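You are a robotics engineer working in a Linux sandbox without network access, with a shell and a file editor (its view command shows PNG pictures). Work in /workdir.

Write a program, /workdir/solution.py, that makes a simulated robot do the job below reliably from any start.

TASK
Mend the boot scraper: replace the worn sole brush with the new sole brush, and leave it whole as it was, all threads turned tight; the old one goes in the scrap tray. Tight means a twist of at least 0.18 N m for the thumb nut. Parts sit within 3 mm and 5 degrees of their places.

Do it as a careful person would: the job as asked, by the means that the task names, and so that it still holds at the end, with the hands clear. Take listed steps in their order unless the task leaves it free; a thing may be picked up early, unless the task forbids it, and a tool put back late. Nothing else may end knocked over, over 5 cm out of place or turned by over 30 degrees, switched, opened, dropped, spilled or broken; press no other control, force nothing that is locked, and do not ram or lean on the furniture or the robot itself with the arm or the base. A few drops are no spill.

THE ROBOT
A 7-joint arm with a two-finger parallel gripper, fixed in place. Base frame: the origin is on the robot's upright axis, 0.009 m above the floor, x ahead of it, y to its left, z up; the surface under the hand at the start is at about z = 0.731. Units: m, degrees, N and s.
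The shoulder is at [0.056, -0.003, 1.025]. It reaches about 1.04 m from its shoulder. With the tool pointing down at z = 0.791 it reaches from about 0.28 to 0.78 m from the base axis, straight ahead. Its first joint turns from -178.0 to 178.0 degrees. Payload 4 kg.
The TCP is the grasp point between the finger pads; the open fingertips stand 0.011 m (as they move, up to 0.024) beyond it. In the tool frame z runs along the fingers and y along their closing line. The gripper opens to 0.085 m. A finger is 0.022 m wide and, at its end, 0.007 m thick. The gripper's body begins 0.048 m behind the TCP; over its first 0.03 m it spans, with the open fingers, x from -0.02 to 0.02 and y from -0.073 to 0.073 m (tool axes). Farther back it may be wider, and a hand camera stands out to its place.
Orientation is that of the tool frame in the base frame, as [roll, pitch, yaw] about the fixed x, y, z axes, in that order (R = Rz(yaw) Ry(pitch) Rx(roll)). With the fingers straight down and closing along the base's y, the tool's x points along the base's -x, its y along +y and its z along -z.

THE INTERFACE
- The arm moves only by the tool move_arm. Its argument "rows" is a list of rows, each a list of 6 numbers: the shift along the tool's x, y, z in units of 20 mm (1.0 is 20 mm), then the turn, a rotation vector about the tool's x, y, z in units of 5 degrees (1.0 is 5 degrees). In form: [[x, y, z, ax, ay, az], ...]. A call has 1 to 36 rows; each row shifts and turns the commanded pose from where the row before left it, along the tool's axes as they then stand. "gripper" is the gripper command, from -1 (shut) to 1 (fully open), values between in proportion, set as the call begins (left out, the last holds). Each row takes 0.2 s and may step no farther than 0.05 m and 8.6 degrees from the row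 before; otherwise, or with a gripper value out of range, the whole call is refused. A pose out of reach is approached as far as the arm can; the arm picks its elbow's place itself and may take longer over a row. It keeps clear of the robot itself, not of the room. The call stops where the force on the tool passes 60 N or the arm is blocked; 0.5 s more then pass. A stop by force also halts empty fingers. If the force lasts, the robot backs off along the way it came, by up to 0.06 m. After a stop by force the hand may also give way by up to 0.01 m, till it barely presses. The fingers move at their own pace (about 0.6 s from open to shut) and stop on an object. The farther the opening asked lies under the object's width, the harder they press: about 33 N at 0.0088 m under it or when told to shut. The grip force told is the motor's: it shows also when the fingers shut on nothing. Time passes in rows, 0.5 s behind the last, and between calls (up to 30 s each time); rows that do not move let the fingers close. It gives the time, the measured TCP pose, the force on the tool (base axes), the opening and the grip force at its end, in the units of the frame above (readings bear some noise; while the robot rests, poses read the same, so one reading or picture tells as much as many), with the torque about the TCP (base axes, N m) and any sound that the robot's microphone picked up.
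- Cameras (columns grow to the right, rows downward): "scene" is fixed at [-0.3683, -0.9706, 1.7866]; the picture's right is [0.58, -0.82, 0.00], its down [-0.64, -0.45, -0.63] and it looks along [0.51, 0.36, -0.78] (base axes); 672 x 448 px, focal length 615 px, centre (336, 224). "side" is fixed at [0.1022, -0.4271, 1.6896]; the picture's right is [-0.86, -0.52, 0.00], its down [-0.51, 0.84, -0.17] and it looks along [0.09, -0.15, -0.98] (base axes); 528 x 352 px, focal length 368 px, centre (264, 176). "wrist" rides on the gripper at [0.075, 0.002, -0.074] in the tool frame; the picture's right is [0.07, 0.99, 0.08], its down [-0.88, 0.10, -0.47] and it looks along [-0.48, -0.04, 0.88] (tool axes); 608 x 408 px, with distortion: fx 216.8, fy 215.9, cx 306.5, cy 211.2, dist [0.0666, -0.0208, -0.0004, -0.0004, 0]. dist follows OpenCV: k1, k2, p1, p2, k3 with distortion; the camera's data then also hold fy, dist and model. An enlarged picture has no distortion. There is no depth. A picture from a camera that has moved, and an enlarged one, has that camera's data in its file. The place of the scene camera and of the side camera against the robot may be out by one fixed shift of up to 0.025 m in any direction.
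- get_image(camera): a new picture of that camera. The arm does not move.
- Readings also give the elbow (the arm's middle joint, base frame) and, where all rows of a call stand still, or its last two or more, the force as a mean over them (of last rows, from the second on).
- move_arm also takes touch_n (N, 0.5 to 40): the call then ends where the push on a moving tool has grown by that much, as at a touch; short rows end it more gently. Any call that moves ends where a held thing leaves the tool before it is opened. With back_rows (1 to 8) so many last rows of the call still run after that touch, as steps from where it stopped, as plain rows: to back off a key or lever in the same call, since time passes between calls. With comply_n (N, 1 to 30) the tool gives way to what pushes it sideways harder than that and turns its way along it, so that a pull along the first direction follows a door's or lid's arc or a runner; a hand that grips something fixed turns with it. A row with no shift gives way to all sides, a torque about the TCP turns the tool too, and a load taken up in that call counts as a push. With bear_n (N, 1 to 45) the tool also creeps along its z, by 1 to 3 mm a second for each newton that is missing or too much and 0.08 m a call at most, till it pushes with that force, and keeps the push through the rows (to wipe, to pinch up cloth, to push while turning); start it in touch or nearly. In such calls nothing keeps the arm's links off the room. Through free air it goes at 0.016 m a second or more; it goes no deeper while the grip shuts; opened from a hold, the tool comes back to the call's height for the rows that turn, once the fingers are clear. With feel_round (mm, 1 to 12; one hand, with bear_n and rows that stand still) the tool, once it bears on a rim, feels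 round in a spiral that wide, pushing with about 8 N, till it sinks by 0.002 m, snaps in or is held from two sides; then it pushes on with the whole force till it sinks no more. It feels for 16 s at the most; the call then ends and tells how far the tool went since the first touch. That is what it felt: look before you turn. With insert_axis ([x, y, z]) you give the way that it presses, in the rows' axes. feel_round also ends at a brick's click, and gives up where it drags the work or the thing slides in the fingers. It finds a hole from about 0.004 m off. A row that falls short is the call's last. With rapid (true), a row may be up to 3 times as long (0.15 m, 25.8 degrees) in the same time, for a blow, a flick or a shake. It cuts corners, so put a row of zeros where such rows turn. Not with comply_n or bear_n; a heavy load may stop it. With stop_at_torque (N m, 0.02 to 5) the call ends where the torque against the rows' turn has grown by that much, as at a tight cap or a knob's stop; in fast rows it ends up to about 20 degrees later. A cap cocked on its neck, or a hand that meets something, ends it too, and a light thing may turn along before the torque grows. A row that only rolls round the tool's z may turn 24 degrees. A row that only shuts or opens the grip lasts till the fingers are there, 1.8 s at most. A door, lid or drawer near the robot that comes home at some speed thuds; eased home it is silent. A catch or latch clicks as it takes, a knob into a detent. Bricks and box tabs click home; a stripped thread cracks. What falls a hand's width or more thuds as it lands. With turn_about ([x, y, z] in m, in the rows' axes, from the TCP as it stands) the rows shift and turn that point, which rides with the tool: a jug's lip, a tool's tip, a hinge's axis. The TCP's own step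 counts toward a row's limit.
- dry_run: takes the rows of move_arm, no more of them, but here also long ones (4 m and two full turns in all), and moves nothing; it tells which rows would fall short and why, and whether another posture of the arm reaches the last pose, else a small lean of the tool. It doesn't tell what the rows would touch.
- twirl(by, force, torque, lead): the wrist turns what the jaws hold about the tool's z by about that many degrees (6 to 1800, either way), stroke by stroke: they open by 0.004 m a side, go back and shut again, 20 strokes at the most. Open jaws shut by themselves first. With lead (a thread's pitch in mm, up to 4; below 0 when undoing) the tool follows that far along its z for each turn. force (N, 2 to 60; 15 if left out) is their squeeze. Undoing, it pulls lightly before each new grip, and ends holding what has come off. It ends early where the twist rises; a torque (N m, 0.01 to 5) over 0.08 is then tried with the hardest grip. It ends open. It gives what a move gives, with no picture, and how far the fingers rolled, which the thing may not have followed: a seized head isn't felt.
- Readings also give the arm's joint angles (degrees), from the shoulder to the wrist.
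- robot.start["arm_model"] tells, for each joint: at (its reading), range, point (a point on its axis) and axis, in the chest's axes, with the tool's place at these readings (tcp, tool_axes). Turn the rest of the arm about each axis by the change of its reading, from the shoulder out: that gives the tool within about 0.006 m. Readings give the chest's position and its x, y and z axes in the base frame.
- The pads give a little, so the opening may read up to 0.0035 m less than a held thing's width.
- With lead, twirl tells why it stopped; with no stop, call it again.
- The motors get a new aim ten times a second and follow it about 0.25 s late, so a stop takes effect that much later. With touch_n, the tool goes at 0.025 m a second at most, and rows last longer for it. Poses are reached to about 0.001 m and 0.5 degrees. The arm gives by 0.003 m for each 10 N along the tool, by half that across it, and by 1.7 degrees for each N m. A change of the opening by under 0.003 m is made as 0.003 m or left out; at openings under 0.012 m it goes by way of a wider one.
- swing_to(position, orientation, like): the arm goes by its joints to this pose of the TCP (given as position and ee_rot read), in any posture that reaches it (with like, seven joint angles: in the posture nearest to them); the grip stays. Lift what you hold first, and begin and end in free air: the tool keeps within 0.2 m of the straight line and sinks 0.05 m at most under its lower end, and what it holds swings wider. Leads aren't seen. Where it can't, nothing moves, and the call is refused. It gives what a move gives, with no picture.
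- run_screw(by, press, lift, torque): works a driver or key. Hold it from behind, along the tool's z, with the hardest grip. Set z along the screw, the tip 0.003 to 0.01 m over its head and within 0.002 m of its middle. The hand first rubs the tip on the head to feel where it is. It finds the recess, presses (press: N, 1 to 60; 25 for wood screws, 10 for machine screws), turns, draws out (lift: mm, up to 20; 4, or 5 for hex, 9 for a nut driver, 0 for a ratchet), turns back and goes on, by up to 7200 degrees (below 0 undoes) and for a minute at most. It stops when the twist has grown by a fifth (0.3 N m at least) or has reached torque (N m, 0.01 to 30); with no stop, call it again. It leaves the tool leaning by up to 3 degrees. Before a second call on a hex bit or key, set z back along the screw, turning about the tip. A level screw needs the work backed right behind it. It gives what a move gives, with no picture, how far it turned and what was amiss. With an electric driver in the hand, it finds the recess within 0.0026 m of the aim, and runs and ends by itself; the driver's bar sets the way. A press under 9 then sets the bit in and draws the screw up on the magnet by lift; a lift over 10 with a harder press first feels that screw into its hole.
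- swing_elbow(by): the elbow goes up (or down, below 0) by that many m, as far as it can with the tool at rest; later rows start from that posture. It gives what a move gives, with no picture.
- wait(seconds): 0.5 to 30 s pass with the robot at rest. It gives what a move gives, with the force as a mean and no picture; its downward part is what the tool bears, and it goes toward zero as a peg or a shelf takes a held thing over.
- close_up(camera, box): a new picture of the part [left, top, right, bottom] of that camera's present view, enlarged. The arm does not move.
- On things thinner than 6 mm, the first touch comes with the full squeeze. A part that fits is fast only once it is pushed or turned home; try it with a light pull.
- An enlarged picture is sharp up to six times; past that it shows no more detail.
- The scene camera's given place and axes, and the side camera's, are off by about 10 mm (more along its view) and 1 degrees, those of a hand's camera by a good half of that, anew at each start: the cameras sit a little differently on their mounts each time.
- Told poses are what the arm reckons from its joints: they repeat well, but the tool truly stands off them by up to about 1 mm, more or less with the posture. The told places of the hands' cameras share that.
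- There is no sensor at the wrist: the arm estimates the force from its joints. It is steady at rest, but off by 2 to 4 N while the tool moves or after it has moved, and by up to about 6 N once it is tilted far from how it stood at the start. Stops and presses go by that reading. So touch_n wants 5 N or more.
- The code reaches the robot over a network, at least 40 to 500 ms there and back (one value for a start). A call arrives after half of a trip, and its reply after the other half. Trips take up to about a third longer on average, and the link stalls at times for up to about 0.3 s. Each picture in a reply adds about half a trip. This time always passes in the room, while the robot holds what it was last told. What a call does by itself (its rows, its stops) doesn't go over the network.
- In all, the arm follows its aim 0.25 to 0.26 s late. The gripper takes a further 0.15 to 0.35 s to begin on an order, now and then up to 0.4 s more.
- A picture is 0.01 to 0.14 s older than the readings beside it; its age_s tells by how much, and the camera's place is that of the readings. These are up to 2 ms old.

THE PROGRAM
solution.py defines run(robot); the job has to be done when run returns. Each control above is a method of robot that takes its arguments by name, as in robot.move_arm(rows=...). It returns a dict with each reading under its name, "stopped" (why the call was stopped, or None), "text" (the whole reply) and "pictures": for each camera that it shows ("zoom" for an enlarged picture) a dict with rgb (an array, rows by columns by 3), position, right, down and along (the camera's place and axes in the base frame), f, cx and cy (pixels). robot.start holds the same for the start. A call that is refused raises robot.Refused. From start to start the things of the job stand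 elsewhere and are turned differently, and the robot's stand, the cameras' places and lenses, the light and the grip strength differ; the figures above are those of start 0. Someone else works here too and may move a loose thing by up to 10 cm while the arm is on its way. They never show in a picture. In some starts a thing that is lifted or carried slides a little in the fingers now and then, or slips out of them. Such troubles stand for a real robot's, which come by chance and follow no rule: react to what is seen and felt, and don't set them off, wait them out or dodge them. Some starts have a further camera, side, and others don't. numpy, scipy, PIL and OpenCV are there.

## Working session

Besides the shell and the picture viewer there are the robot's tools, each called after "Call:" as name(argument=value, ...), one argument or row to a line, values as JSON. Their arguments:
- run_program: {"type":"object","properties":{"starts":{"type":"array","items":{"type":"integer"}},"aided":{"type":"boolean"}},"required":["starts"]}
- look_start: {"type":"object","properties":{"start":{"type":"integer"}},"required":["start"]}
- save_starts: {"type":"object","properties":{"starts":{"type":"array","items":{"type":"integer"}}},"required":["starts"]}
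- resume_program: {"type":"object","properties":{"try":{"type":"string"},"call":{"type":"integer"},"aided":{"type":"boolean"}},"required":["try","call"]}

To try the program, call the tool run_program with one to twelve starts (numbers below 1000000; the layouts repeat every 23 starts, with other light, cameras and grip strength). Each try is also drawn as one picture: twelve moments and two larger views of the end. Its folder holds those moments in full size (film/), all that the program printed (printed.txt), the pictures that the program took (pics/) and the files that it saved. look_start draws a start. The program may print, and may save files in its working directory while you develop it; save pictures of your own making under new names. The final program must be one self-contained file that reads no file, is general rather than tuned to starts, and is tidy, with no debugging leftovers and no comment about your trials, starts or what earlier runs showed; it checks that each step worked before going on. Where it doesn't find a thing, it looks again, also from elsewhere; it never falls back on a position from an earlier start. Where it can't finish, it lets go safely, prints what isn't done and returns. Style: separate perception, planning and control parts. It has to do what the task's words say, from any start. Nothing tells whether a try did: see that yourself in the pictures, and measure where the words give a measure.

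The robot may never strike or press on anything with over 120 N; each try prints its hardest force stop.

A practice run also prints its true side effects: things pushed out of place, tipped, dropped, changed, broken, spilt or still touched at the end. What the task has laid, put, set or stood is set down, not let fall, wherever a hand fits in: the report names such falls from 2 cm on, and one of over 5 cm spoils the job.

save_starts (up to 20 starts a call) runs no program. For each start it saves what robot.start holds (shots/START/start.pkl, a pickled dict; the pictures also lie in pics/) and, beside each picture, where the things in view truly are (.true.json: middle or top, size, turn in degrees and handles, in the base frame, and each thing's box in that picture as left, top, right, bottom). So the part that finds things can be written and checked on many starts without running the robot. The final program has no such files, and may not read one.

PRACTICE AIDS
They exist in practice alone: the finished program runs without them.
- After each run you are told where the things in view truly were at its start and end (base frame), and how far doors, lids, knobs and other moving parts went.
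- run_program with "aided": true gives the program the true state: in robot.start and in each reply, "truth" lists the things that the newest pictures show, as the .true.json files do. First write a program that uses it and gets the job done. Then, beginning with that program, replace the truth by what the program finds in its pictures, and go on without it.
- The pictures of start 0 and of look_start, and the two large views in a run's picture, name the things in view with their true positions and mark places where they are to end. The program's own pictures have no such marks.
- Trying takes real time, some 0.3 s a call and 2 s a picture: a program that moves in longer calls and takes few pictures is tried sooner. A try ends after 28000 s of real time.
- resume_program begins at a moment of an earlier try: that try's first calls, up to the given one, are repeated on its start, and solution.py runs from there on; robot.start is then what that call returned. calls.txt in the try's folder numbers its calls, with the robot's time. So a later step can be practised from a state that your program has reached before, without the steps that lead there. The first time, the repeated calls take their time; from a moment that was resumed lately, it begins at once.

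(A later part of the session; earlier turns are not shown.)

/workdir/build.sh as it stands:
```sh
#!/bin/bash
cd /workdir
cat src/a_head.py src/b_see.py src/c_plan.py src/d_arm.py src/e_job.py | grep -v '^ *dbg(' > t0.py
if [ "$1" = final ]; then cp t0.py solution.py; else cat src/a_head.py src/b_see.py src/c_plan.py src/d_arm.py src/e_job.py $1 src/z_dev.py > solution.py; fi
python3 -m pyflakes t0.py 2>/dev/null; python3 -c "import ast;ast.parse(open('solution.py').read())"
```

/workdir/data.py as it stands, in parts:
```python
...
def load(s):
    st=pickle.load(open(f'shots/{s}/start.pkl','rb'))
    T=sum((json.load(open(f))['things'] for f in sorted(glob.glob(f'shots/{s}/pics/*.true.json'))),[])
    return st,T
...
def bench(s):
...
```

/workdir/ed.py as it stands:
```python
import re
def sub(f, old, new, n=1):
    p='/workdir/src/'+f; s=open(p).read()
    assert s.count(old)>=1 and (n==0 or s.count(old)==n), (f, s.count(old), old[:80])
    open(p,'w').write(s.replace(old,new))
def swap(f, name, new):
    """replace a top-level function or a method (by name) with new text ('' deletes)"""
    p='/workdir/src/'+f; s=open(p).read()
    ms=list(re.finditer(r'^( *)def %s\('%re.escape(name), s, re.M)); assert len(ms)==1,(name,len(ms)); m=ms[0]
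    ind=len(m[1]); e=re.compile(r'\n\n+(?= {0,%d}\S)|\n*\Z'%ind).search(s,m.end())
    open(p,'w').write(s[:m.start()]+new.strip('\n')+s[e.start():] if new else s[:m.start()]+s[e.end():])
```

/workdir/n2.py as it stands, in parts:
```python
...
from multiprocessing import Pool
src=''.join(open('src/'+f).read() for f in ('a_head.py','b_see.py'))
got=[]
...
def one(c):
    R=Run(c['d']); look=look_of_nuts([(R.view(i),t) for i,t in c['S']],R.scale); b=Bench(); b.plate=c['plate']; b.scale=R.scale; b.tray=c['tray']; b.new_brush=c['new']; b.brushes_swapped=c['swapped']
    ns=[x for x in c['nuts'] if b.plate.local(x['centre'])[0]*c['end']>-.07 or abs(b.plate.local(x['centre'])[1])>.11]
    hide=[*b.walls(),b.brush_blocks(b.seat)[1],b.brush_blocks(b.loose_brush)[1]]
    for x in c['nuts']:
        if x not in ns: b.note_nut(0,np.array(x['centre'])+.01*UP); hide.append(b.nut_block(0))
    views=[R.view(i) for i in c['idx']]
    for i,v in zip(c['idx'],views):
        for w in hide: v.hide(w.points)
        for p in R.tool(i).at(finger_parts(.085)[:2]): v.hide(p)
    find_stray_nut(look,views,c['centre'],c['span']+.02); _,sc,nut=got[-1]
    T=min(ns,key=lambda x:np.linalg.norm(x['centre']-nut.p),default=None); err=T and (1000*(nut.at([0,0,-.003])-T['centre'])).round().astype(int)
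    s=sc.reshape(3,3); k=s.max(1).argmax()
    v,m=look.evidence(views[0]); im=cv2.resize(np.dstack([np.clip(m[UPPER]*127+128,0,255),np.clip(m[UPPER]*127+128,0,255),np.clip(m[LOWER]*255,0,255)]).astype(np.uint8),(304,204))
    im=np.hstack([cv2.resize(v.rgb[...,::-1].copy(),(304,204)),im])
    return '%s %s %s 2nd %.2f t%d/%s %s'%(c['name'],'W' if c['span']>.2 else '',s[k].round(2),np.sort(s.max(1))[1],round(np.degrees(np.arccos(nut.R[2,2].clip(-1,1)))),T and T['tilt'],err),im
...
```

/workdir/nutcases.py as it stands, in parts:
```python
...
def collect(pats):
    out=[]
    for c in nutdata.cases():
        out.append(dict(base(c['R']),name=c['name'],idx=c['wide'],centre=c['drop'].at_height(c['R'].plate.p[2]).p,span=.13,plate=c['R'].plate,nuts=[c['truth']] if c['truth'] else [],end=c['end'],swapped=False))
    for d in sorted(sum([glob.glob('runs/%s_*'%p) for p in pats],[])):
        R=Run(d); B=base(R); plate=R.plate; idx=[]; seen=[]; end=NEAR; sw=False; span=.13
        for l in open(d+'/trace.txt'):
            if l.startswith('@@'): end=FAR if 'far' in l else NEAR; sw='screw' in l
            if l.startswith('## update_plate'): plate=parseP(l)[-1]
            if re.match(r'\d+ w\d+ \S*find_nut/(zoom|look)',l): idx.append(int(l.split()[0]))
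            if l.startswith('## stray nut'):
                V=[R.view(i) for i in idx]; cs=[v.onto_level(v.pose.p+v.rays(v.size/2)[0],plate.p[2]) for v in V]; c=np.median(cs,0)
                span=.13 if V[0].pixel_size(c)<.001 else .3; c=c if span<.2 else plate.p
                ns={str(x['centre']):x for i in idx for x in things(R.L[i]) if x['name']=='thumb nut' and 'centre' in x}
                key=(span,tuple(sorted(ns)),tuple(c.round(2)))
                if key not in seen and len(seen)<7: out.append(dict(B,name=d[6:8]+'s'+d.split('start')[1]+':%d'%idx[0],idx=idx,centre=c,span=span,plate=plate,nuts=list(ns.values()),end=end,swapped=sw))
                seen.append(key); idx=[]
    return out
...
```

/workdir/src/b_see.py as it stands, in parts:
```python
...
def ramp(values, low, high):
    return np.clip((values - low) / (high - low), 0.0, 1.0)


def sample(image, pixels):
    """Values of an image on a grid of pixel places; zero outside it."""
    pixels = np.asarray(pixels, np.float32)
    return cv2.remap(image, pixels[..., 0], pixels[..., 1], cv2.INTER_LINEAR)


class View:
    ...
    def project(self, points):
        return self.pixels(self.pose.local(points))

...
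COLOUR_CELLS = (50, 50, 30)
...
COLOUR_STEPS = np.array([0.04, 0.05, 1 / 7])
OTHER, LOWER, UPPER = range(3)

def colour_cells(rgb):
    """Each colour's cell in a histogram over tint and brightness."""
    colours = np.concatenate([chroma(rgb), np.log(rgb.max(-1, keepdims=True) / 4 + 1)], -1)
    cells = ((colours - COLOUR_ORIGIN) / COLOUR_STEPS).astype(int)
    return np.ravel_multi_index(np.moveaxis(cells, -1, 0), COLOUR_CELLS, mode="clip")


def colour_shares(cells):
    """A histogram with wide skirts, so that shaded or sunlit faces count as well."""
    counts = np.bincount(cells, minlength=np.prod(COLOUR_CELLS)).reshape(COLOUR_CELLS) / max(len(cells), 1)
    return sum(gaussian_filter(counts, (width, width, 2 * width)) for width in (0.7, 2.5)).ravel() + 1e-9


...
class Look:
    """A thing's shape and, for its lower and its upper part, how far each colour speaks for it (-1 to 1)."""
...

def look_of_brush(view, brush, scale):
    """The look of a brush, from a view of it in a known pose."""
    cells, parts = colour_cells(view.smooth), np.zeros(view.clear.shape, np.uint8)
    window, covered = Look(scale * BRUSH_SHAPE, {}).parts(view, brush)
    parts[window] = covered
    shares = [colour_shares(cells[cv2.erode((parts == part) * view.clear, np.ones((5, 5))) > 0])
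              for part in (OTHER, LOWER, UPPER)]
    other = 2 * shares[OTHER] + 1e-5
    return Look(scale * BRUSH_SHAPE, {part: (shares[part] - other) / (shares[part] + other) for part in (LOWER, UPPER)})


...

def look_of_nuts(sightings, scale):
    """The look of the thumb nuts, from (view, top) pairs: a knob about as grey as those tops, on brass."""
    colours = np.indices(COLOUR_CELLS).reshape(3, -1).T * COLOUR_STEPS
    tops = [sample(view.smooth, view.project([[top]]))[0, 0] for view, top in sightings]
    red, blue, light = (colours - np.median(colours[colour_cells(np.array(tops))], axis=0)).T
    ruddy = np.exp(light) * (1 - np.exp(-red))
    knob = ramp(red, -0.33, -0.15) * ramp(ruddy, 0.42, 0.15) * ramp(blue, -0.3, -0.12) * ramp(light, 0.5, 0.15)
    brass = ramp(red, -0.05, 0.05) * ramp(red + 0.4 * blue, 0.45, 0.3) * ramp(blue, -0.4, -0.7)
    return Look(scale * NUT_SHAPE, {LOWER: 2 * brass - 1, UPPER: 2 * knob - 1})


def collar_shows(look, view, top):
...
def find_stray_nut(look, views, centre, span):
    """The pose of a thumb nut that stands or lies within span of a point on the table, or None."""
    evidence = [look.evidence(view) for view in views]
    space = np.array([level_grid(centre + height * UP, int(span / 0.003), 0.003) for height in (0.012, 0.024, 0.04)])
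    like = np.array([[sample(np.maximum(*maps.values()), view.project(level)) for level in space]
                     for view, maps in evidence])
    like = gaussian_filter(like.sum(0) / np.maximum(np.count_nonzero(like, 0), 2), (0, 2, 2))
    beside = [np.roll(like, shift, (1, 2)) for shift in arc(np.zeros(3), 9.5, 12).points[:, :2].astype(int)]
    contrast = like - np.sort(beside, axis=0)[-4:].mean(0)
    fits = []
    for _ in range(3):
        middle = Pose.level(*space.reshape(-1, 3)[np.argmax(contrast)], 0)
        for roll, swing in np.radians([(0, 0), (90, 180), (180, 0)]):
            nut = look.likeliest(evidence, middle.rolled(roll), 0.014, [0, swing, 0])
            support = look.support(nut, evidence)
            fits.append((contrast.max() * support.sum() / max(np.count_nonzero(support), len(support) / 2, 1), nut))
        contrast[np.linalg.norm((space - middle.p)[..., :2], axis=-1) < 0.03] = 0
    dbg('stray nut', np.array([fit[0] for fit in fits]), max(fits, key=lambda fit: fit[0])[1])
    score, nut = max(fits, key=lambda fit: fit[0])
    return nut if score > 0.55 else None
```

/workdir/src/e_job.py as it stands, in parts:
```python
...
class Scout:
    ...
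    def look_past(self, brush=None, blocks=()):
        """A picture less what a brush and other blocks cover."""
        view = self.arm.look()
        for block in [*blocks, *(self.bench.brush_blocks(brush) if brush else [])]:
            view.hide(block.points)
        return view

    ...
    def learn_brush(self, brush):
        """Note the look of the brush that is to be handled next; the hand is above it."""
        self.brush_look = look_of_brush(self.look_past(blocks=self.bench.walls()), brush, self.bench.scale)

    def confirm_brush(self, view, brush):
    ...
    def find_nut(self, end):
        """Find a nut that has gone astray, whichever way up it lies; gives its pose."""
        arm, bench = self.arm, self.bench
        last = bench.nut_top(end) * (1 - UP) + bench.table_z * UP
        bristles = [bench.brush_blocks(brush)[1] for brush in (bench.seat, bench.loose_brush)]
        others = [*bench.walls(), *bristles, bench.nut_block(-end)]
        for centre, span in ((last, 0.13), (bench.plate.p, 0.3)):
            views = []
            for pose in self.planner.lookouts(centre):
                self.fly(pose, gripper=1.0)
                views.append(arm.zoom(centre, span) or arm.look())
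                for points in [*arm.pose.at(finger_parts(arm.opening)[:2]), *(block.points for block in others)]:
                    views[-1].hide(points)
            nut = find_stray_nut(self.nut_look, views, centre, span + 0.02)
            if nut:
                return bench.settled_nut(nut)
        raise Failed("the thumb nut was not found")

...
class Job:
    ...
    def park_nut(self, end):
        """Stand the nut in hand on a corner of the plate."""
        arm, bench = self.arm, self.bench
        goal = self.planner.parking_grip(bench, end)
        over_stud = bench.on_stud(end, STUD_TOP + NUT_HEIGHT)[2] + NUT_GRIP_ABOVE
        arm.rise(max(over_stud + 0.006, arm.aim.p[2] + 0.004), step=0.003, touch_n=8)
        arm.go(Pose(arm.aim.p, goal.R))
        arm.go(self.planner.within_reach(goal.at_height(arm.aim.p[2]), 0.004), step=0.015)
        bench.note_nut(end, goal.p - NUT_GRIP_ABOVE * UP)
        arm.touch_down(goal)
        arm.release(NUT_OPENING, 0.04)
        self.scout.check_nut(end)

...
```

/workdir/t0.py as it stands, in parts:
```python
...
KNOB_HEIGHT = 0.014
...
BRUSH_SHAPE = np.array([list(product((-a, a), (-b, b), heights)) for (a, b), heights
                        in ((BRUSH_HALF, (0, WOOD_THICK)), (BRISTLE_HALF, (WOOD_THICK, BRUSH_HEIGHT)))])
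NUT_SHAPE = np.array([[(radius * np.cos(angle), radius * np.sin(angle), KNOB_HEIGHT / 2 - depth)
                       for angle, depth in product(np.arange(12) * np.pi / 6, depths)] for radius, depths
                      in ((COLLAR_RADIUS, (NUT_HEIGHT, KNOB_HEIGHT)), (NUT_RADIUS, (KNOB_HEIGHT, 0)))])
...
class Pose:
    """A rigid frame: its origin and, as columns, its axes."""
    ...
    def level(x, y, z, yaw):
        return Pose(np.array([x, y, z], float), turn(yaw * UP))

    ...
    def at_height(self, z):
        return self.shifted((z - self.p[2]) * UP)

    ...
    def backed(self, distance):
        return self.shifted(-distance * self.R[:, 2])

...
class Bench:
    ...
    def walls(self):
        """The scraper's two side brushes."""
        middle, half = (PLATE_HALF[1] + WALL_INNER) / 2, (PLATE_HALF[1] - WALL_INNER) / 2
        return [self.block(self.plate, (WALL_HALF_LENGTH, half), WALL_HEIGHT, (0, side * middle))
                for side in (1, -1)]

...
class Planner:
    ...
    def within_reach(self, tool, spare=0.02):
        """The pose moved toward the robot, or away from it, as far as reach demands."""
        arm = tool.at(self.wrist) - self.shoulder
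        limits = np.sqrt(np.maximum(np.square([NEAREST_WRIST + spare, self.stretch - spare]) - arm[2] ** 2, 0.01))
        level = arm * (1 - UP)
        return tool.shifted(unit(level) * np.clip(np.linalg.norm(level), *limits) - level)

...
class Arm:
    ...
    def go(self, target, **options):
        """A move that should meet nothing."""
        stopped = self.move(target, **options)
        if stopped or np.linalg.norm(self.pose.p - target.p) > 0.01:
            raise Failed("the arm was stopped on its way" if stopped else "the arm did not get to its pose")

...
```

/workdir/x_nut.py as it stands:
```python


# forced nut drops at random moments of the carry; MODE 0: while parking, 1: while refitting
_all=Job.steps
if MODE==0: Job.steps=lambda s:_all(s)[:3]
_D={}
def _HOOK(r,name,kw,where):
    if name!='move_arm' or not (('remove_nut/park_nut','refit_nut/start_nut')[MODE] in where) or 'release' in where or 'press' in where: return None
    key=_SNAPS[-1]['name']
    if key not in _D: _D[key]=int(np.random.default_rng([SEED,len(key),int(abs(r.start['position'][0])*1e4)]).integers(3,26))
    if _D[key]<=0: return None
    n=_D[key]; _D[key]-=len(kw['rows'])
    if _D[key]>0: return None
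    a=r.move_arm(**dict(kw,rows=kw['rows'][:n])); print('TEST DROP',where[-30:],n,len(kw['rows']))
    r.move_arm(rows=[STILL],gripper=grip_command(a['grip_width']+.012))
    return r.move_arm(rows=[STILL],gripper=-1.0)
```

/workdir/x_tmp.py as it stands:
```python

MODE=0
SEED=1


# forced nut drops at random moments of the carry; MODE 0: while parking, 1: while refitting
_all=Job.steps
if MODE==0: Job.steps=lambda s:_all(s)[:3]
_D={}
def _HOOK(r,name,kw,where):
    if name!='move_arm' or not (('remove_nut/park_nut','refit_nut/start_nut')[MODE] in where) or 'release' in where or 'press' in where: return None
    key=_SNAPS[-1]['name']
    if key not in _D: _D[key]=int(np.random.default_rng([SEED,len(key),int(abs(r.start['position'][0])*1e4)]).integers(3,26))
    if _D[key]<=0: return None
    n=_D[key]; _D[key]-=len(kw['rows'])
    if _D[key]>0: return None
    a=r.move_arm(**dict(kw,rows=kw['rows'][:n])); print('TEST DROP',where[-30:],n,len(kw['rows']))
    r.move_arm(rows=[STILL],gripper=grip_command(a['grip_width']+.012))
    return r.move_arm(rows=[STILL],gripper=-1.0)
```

View /workdir/v/a.png

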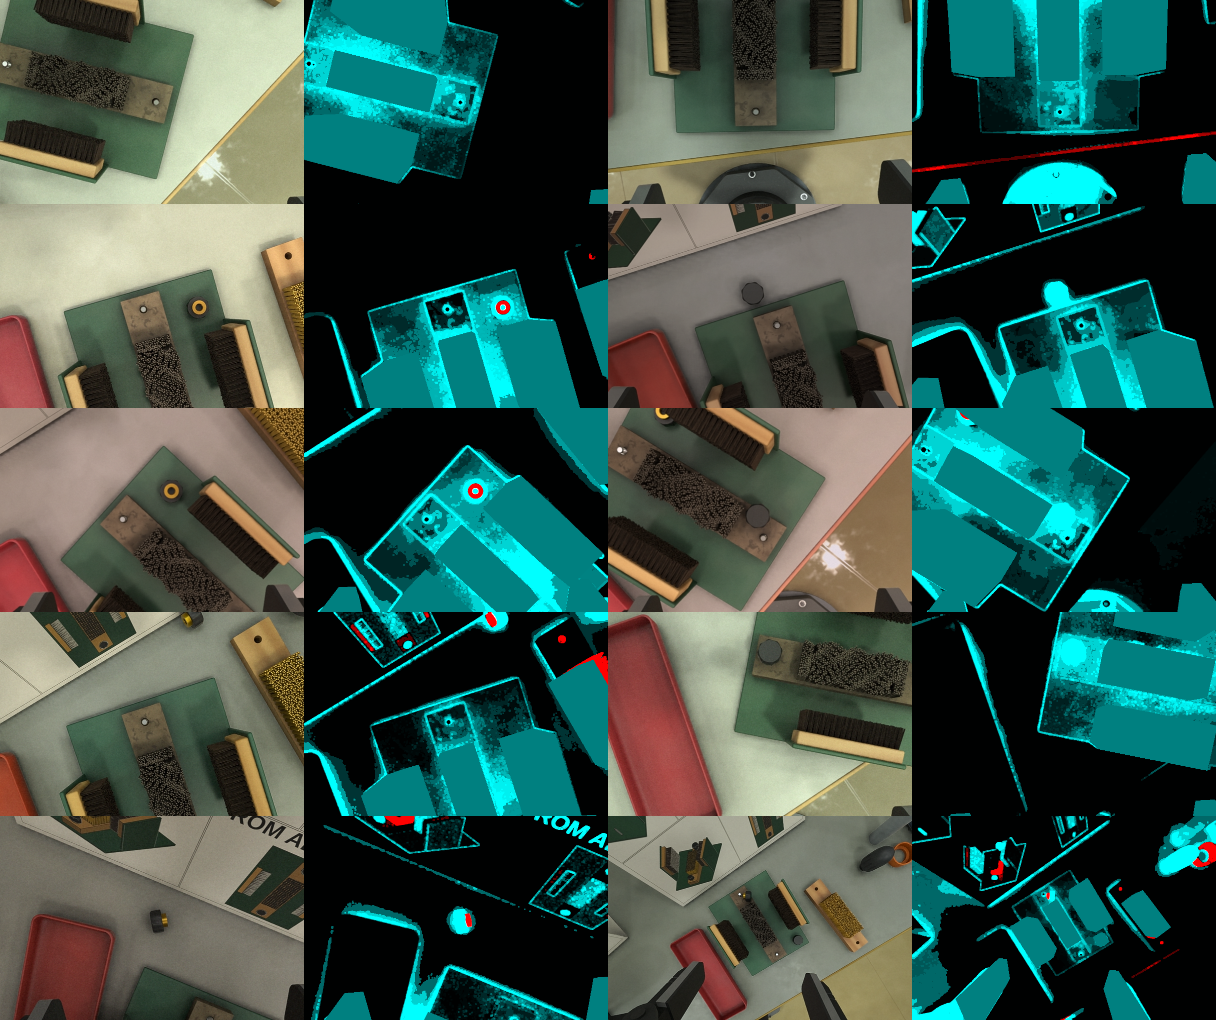

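```bash
cd /workdir && export OMP_NUM_THREADS=1 && python - <<'E'
from ed import *
swap('b_see.py','look_of_brush','''def learn_look(shape, sightings, hunches=(0.0, 0.0), weight=1e-5):
    """A thing's look from (view, pose) pairs; where they say little of a colour, the hunch for each part counts."""
    seen = [[], [], []]
    for view, pose in sightings:
        cells, parts = colour_cells(view.smooth), np.zeros(view.clear.shape, np.uint8)
        window, covered = Look(shape, {}).parts(view, pose)
        parts[window] = covered
        for part, found in enumerate(seen):
            found.append(cells[cv2.erode((parts == part) * view.clear, np.ones((5, 5))) > 0])
    other, *shares = (colour_shares(np.concatenate(found)) for found in seen)
    return Look(shape, {part: (own - 2 * other + weight * (2 * hunch - 1)) / (own + 2 * other + weight)
                        for part, own, hunch in zip((LOWER, UPPER), shares, hunches)})
''')
swap('b_see.py','look_of_nuts','''def look_of_nuts(sightings, scale):
    """The look of the thumb nuts from (view, top) pairs: a dark knob, which a red ground tinges, on brass."""
    colours = np.indices(COLOUR_CELLS).reshape(3, -1).T * COLOUR_STEPS
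    tops = [sample(view.smooth, view.project([[top]]))[0, 0] for view, top in sightings]
    red, blue, light = (colours - np.median(colours[colour_cells(np.array(tops))], axis=0)).T
    ruddy = np.exp(light) * (1 - np.exp(-red))
    knob = ramp(red, -0.2, -0.1) * ramp(ruddy, 0.42, 0.15) * ramp(blue, -0.3, -0.12) * ramp(light, 0.5, 0.15)
    brass = ramp(red, -0.05, 0.05) * ramp(red + 0.4 * blue, 0.45, 0.3) * ramp(blue, -0.4, -0.7)
    nuts = [(view, Pose.level(*top, 0).backed(scale * KNOB_HEIGHT / 2)) for view, top in sightings]
    return learn_look(scale * NUT_SHAPE, nuts, (brass, knob), WEIGHT)
''')
sub('b_see.py','OTHER, LOWER, UPPER = range(3)','LOWER, UPPER = 1, 2\nimport os; WEIGHT=float(os.environ.get("WT",3e-4))')
sub('e_job.py','''        self.brush_look = look_of_brush(self.look_past(blocks=self.bench.walls()), brush, self.bench.scale)
''','''        view = self.look_past(blocks=self.bench.walls())
        self.brush_look = learn_look(self.bench.scale * BRUSH_SHAPE, [(view, brush)])
''')
E
./build.sh && WT=3e-4 python n2.py > /tmp/a1; WT=2e-3 python n2.py > /tmp/a2; paste /tmp/a1 <(cut -c10- /tmp/a2) | expand -t 70
```

```text
_start01  [0.02 0.08 0.92] 2nd 0.00 t180/180 [2 0 3]                   [0.06 0.11 0.94] 2nd 0.00 t180/180 [2 0 3]
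_start0-1  [1.33 0.94 0.22] 2nd 0.00 t0/0 [ 2  0 -2]                    [1.31 0.94 0.22] 2nd 0.00 t0/0 [ 2  0 -1]
_start11  [ 0.14  0.78 -0.1 ] 2nd -0.04 t90/90 [0 0 1]                 [ 0.16  0.8  -0.07] 2nd -0.03 t90/90 [0 0 2]
_start1-1  [1.01 0.73 0.01] 2nd 0.05 t0/0 [0 0 0]                       [1.05 0.75 0.06] 2nd 0.06 t0/0 [0 0 0]
start101  [0.36 0.5  1.22] 2nd 0.00 t180/180 [-1  1  0]                [0.4  0.53 1.26] 2nd 0.00 t180/180 [-1  0  0]
start10-1  [0. 0. 0.] 2nd 0.00 t0/90 [-95  52  -8]                      [0. 0. 0.] 2nd 0.00 t0/90 [-95  52  -8]
start111  [0.46 0.58 1.19] 2nd 0.30 t180/180 [0 1 2]                   [0.48 0.6  1.23] 2nd 0.30 t180/180 [0 1 2]
start11-1  [0.3  0.49 1.19] 2nd 0.28 t180/180 [1 1 3]                   [0.32 0.52 1.24] 2nd 0.30 t180/180 [0 1 3]
start131  [ 0.76  0.58 -0.17] 2nd 0.18 t0/47 [ 2  0 -2]                [ 0.87  0.65 -0.11] 2nd 0.20 t0/47 [ 2  0 -4]
start13-1  [0.06 0.15 1.03] 2nd 0.09 t180/180 [0 0 3]                   [0.14 0.22 1.07] 2nd 0.11 t180/180 [0 0 4]
start151  [0.21 0.34 0.88] 2nd -0.05 t180/180 [-1  1 -1]               [0.27 0.44 1.09] 2nd -0.05 t180/180 [-1  1 -1]
start15-1  [0.   0.   0.08] 2nd -0.09 t180/None None                    [-0.15 -0.12 -0.12] 2nd -0.14 t90/None None
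_start21  [-0.02  0.07  0.51] 2nd 0.00 t180/180 [0 0 1]                [0.04 0.16 0.67] 2nd 0.00 t180/180 [0 0 2]
_start2-1  [0. 0. 0.] 2nd -0.13 t0/None None                            [-0.15 -0.14 -0.28] 2nd -0.18 t90/None None
_start31  [0. 0. 0.] 2nd -0.04 t0/None None                            [-0.02 -0.   -0.18] 2nd -0.03 t90/None None
_start3-1  [0.18 0.94 0.27] 2nd 0.04 t90/95 [-1  0  1]                  [0.24 0.98 0.32] 2nd 0.05 t90/95 [-1  0  1]
_start51  [0.99 0.73 0.17] 2nd 0.33 t0/0 [-2  2  1]                    [0.99 0.73 0.18] 2nd 0.34 t0/0 [-3  2  2]
_start5-1  [0.2  0.37 1.01] 2nd 0.31 t180/180 [-2  0  3]                [0.22 0.4  1.06] 2nd 0.32 t180/180 [-2  0  2]
_start61  [0.03 0.21 0.65] 2nd 0.17 t180/180 [0 1 4]                   [0.06 0.23 0.68] 2nd 0.17 t180/180 [0 1 4]
_start6-1  [0.27 0.47 1.15] 2nd 0.12 t180/180 [0 1 4]                   [0.29 0.48 1.18] 2nd 0.10 t180/180 [0 1 4]
_start81  [-0.08  0.03  0.72] 2nd 0.03 t180/None None                  [-0.03  0.08  0.77] 2nd 0.04 t180/None None
_start8-1  [0.79 0.59 0.07] 2nd 0.48 t0/0 [ 0  1 -2]                    [0.8  0.59 0.12] 2nd 0.52 t0/0 [ 0  1 -2]
_start91  [0.12 0.63 0.32] 2nd 0.07 t90/90 [-1 -2  1]                  [0.15 0.66 0.36] 2nd -0.14 t90/90 [-1 -1  0]
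_start9-1  [1.14 0.8  0.03] 2nd -0.05 t0/0 [-2  0 -2]                   [1.14 0.82 0.08] 2nd -0.08 t0/0 [-2  1 -2]
25s1:113  [-0.15 -0.01  0.82] 2nd 0.09 t180/180 [-2  0  3]             [-0.1   0.02  0.87] 2nd 0.09 t180/180 [-2  0  3]
25s1:134  [-0.09  0.56 -0.32] 2nd 0.11 t90/90 [ 0 -1  0]               [ 0.03  0.71 -0.27] 2nd 0.12 t90/90 [ 0 -1  0]
25s1:142 W [-0.04  0.27 -0.32] 2nd 0.09 t90/90 [ 0 -1  1]             W [ 0.11  0.46 -0.27] 2nd 0.33 t90/90 [ 1  0 -2]
25s10:108  [1.22 1.07 0.12] 2nd 0.00 t0/0 [-1  1 -1]                    [1.13 0.98 0.17] 2nd 0.00 t0/0 [-1  1 -1]
25s13:63  [1.14 0.81 0.03] 2nd 0.30 t0/0 [-1  0  0]                    [1.14 0.81 0.08] 2nd 0.31 t0/0 [ 0  0 -1]
25s13:143  [0.29 0.66 0.17] 2nd 0.23 t90/90 [-2  0  0]                  [0.32 0.71 0.18] 2nd 0.25 t90/90 [-1  0  0]
25s13:161  [0.63 1.08 0.3 ] 2nd 0.35 t90/90 [-1  0 -1]                  [0.68 1.15 0.33] 2nd 0.43 t90/90 [-1  1  0]
25s18:144  [ 0.13  0.63 -0.07] 2nd -0.08 t90/90 [0 0 0]                 [ 0.14  0.63 -0.02] 2nd -0.02 t90/90 [0 0 0]
25s18:152 W [1.02 1.01 0.28] 2nd 0.54 t0/90 [-117 -310  -26]           W [1.1  1.07 0.34] 2nd 0.54 t0/90 [-119 -307  -26]
25s18:174  [0.63 0.55 0.12] 2nd 0.51 t0/90 [-118 -316   14]             [0.61 0.54 0.12] 2nd 0.52 t0/90 [-115 -318   14]
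25s18:195  [-0.01  0.05 -0.01] 2nd 0.00 t90/90 [-225 -158   -7]         [-0.01  0.06  0.  ] 2nd 0.05 t90/90 [-147 -156   -2]
25s18:224  [0.38 0.34 0.08] 2nd 0.37 t0/90 [-104 -328   14]             [0.35 0.33 0.21] 2nd 0.07 t0/90 [ -80 -372  -13]
25s3:111  [0.42 0.66 1.09] 2nd 0.15 t180/180 [1 0 1]                   [0.45 0.7  1.08] 2nd 0.17 t180/180 [1 0 1]
25s3:132  [-0.25 -0.13  0.85] 2nd 0.00 t180/180 [0 1 2]                [-0.15  0.05  0.95] 2nd 0.19 t180/180 [0 0 2]
25s3:153  [-0.06  0.81 -0.25] 2nd 0.18 t90/90 [0 1 1]                  [ 0.02  0.94 -0.22] 2nd 0.19 t90/90 [0 0 0]
25s3:161 W [-0.23  0.77 -0.23] 2nd 0.39 t90/90 [-1  1  2]             W [-0.13  0.9  -0.2 ] 2nd 0.46 t90/90 [0 1 2]
25s3:176  [-0.05  0.82 -0.24] 2nd 0.00 t90/90 [0 0 1]                  [ 0.03  0.95 -0.2 ] 2nd 0.20 t90/90 [0 0 0]
25s6:111  [0.24 0.24 0.08] 2nd 0.03 t0/90 [-244 -183   -6]             [0.21 0.21 0.07] 2nd 0.03 t90/90 [-245 -190   -9]
25s6:119 W [0.   0.23 0.  ] 2nd 0.20 t90/90 [-183 -526    3]          W [0.29 0.29 0.13] 2nd 0.23 t0/90 [-463  -25    7]
25s9:113  [ 1.    0.81 -0.07] 2nd 0.05 t0/6 [-1 -1  0]                 [ 0.99  0.79 -0.02] 2nd 0.00 t0/6 [-1 -1  0]
25s9:134  [ 1.02  0.8  -0.2 ] 2nd 0.00 t0/0 [-1  0  0]                 [ 1.05  0.82 -0.17] 2nd 0.00 t0/0 [-1  0  0]
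```

```bash
cd /workdir && python - <<'E'
import json,glob,numpy as np,collections
D=collections.defaultdict(list)
for d in sorted(glob.glob('shots/*')):
    T={}
    for f in glob.glob(d+'/**/*.true.json',recursive=True):
        j=json.load(open(f)); j=j['things'] if isinstance(j,dict) else j
        for x in j: T.setdefault(x['name'],x)
    if 'boot scraper' not in T: continue
    s=T['boot scraper']; c=np.array(s.get('centre',s.get('top')))
    for n,x in T.items():
        p=np.array(x.get('centre',x.get('top')))
        D[n].append((np.linalg.norm((p-c)[:2]),x.get('size')))
for n,v in D.items(): print(n,len(v),np.round(sorted(a for a,_ in v)[:6],2),v[0][1])
E
```

```text
boot scraper 47 [0. 0. 0. 0. 0. 0.] [0.202, 0.251, 0.096]
new sole brush 47 [0.16 0.18 0.18 0.19 0.19 0.19] [0.05, 0.231, 0.042]
thumb nut 47 [0.09 0.09 0.09 0.09 0.09 0.1 ] [0.028, 0.028, 0.019]
worn sole brush 47 [0. 0. 0. 0. 0. 0.] [0.05, 0.231, 0.042]
scrap tray 47 [0.18 0.19 0.19 0.19 0.19 0.19] [0.095, 0.274]
long stud 22 [0.44 0.44 0.44 0.44 0.44 0.44] [0.017, 0.02, 0.024]
short stud 19 [0.49 0.49 0.49 0.49 0.49 0.49] [0.017, 0.02, 0.019]
cricket shoe 13 [0.56 0.57 0.57 0.57 0.57 0.57] [0.275, 0.105, 0.127]
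stud holder 9 [0.53 0.53 0.53 0.55 0.55 0.55] [0.23, 0.04, 0.016]
nozzle 2 [0.28 0.3 ] [0.044, 0.044, 0.071]
```

```bash
cd /workdir && export OMP_NUM_THREADS=1 && python - <<'E'
from ed import *
sub('b_see.py','\nimport os; WEIGHT=float(os.environ.get("WT",3e-4))','')
sub('b_see.py','(brass, knob), WEIGHT)','(brass, knob), 0.002)')
sub('b_see.py','''    contrast = like - np.sort(beside, axis=0)[-4:].mean(0)
''','''    contrast = like - np.sort(beside, axis=0)[-4:].mean(0)
    contrast[np.linalg.norm(space - centre, axis=-1) > span] = 0
''')
sub('e_job.py','((last, 0.13), (bench.plate.p, 0.3))','((last, 0.13), (bench.plate.p, 0.21))')
sub('e_job.py','centre, span + 0.02)','centre, span + 0.04)')
sub('e_job.py','arm.go(self.planner.within_reach(goal.at_height(arm.aim.p[2]), 0.004), step=0.015)','arm.go(self.planner.within_reach(goal.at_height(arm.aim.p[2]), 0.004), step=0.005, touch_n=9)')
E
sed -i "s/c\['span'\]+.02/min(c['span'],.21)+.04/" n2.py; sed -i 's/<.001 else .3;/<.001 else .21;/' nutcases.py
./build.sh && python n2.py | cut -c1-70 | paste - - | expand -t 72; (printf "\nMODE=1\nSEED=1\n"; cat x_nut.py) > x_tmp.py; ./build.sh x_tmp.py
```

```text
_start01  [0.06 0.11 0.94] 2nd -0.12 t180/180 [2 0 3]                   _start0-1  [1.31 0.94 0.22] 2nd -0.04 t0/0 [ 2  0 -1]
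_start11  [ 0.16  0.8  -0.07] 2nd -0.03 t90/90 [0 0 2]                  _start1-1  [1.05 0.75 0.06] 2nd 0.06 t0/0 [0 0 0]
start101  [0.4  0.53 1.26] 2nd 0.00 t180/180 [-1  0  0]                 start10-1  [0. 0. 0.] 2nd 0.00 t0/90 [ -34 -273   -5]
start111  [0.48 0.6  1.23] 2nd 0.30 t180/180 [0 1 2]                    start11-1  [0.32 0.52 1.24] 2nd 0.28 t180/180 [0 1 3]
start131  [ 0.87  0.65 -0.11] 2nd 0.19 t0/47 [ 2  0 -4]                 start13-1  [0.14 0.22 1.07] 2nd 0.07 t180/180 [0 0 4]
start151  [0.27 0.44 1.09] 2nd -0.09 t180/180 [-1  1 -1]                start15-1  [-0.22 -0.16 -0.17] 2nd -0.16 t90/None None
_start21  [0.04 0.16 0.67] 2nd 0.00 t180/180 [0 0 2]                    _start2-1  [-0.08 -0.08 -0.19] 2nd -0.18 t0/None None
_start31  [-0.02 -0.   -0.18] 2nd -0.03 t90/None None                   _start3-1  [0.24 0.98 0.32] 2nd 0.05 t90/95 [-1  0  1]
_start51  [0.99 0.73 0.18] 2nd 0.32 t0/0 [-3  2  2]                     _start5-1  [0.22 0.4  1.06] 2nd 0.34 t180/180 [-2  0  2]
_start61  [0.06 0.23 0.68] 2nd 0.15 t180/180 [0 1 4]                    _start6-1  [0.29 0.48 1.18] 2nd 0.07 t180/180 [0 1 4]
_start81  [-0.03  0.08  0.77] 2nd -0.00 t180/None None                  _start8-1  [0.8  0.59 0.12] 2nd 0.47 t0/0 [ 0  1 -2]
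_start91  [0.15 0.66 0.35] 2nd -0.14 t90/90 [-1 -1  0]                  _start9-1  [1.14 0.82 0.08] 2nd -0.04 t0/0 [-2  1 -2]
25s1:113  [-0.1   0.02  0.87] 2nd 0.09 t180/180 [-2  0  3]              25s1:134  [ 0.03  0.71 -0.27] 2nd 0.07 t90/90 [ 0 -1  0]
25s1:142 W [ 0.11  0.46 -0.27] 2nd 0.09 t90/90 [ 1  0 -2]               25s10:108  [1.13 0.98 0.17] 2nd 0.00 t0/0 [-1  1 -1]
25s13:63  [1.14 0.81 0.08] 2nd 0.31 t0/0 [ 0  0 -1]                     25s13:143  [0.31 0.69 0.18] 2nd 0.25 t90/90 [-1  0  0]
25s13:161  [0.68 1.15 0.33] 2nd 0.43 t90/90 [-1  1  0]                  25s18:144  [ 0.14  0.63 -0.02] 2nd -0.10 t90/90 [0 0 0]
25s18:152 W [0.23 0.54 0.04] 2nd 0.00 t90/90 [1 1 0]                    25s18:174  [0.61 0.54 0.12] 2nd 0.52 t0/90 [-115 -318   14]
25s18:195  [-0.01  0.06  0.  ] 2nd 0.05 t90/90 [-147 -156   -2]         25s18:224  [0.37 0.32 0.07] 2nd 0.35 t0/90 [-104 -328   14]
25s3:111  [0.45 0.7  1.08] 2nd 0.16 t180/180 [1 0 1]                    25s3:132  [-0.15  0.05  0.95] 2nd 0.19 t180/180 [0 0 2]
25s3:153  [ 0.02  0.94 -0.22] 2nd 0.18 t90/90 [0 0 0]                   25s3:161 W [-0.13  0.9  -0.2 ] 2nd 0.39 t90/90 [0 1 2]
25s3:176  [ 0.03  0.95 -0.2 ] 2nd 0.20 t90/90 [0 0 0]                   25s6:111  [0.19 0.2  0.06] 2nd 0.08 t90/90 [-245 -190   -9]
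25s6:119 W [0.   0.21 0.  ] 2nd 0.00 t90/90 [-185 -520   12]            25s9:113  [ 0.99  0.79 -0.02] 2nd 0.00 t0/6 [-1 -1  0]
25s9:134  [ 1.05  0.82 -0.17] 2nd 0.00 t0/0 [-1  0  0]                  
```

```bash
cd /workdir && python - <<'E'
from ed import *
sub('b_see.py','return nut if score > 0.55 else None','return nut if score > 0.5 else None')
E
./build.sh x_tmp.py; python -m pyflakes solution.py 2>&1 | head
```

```text
python3.13: No module named pyflakes
```

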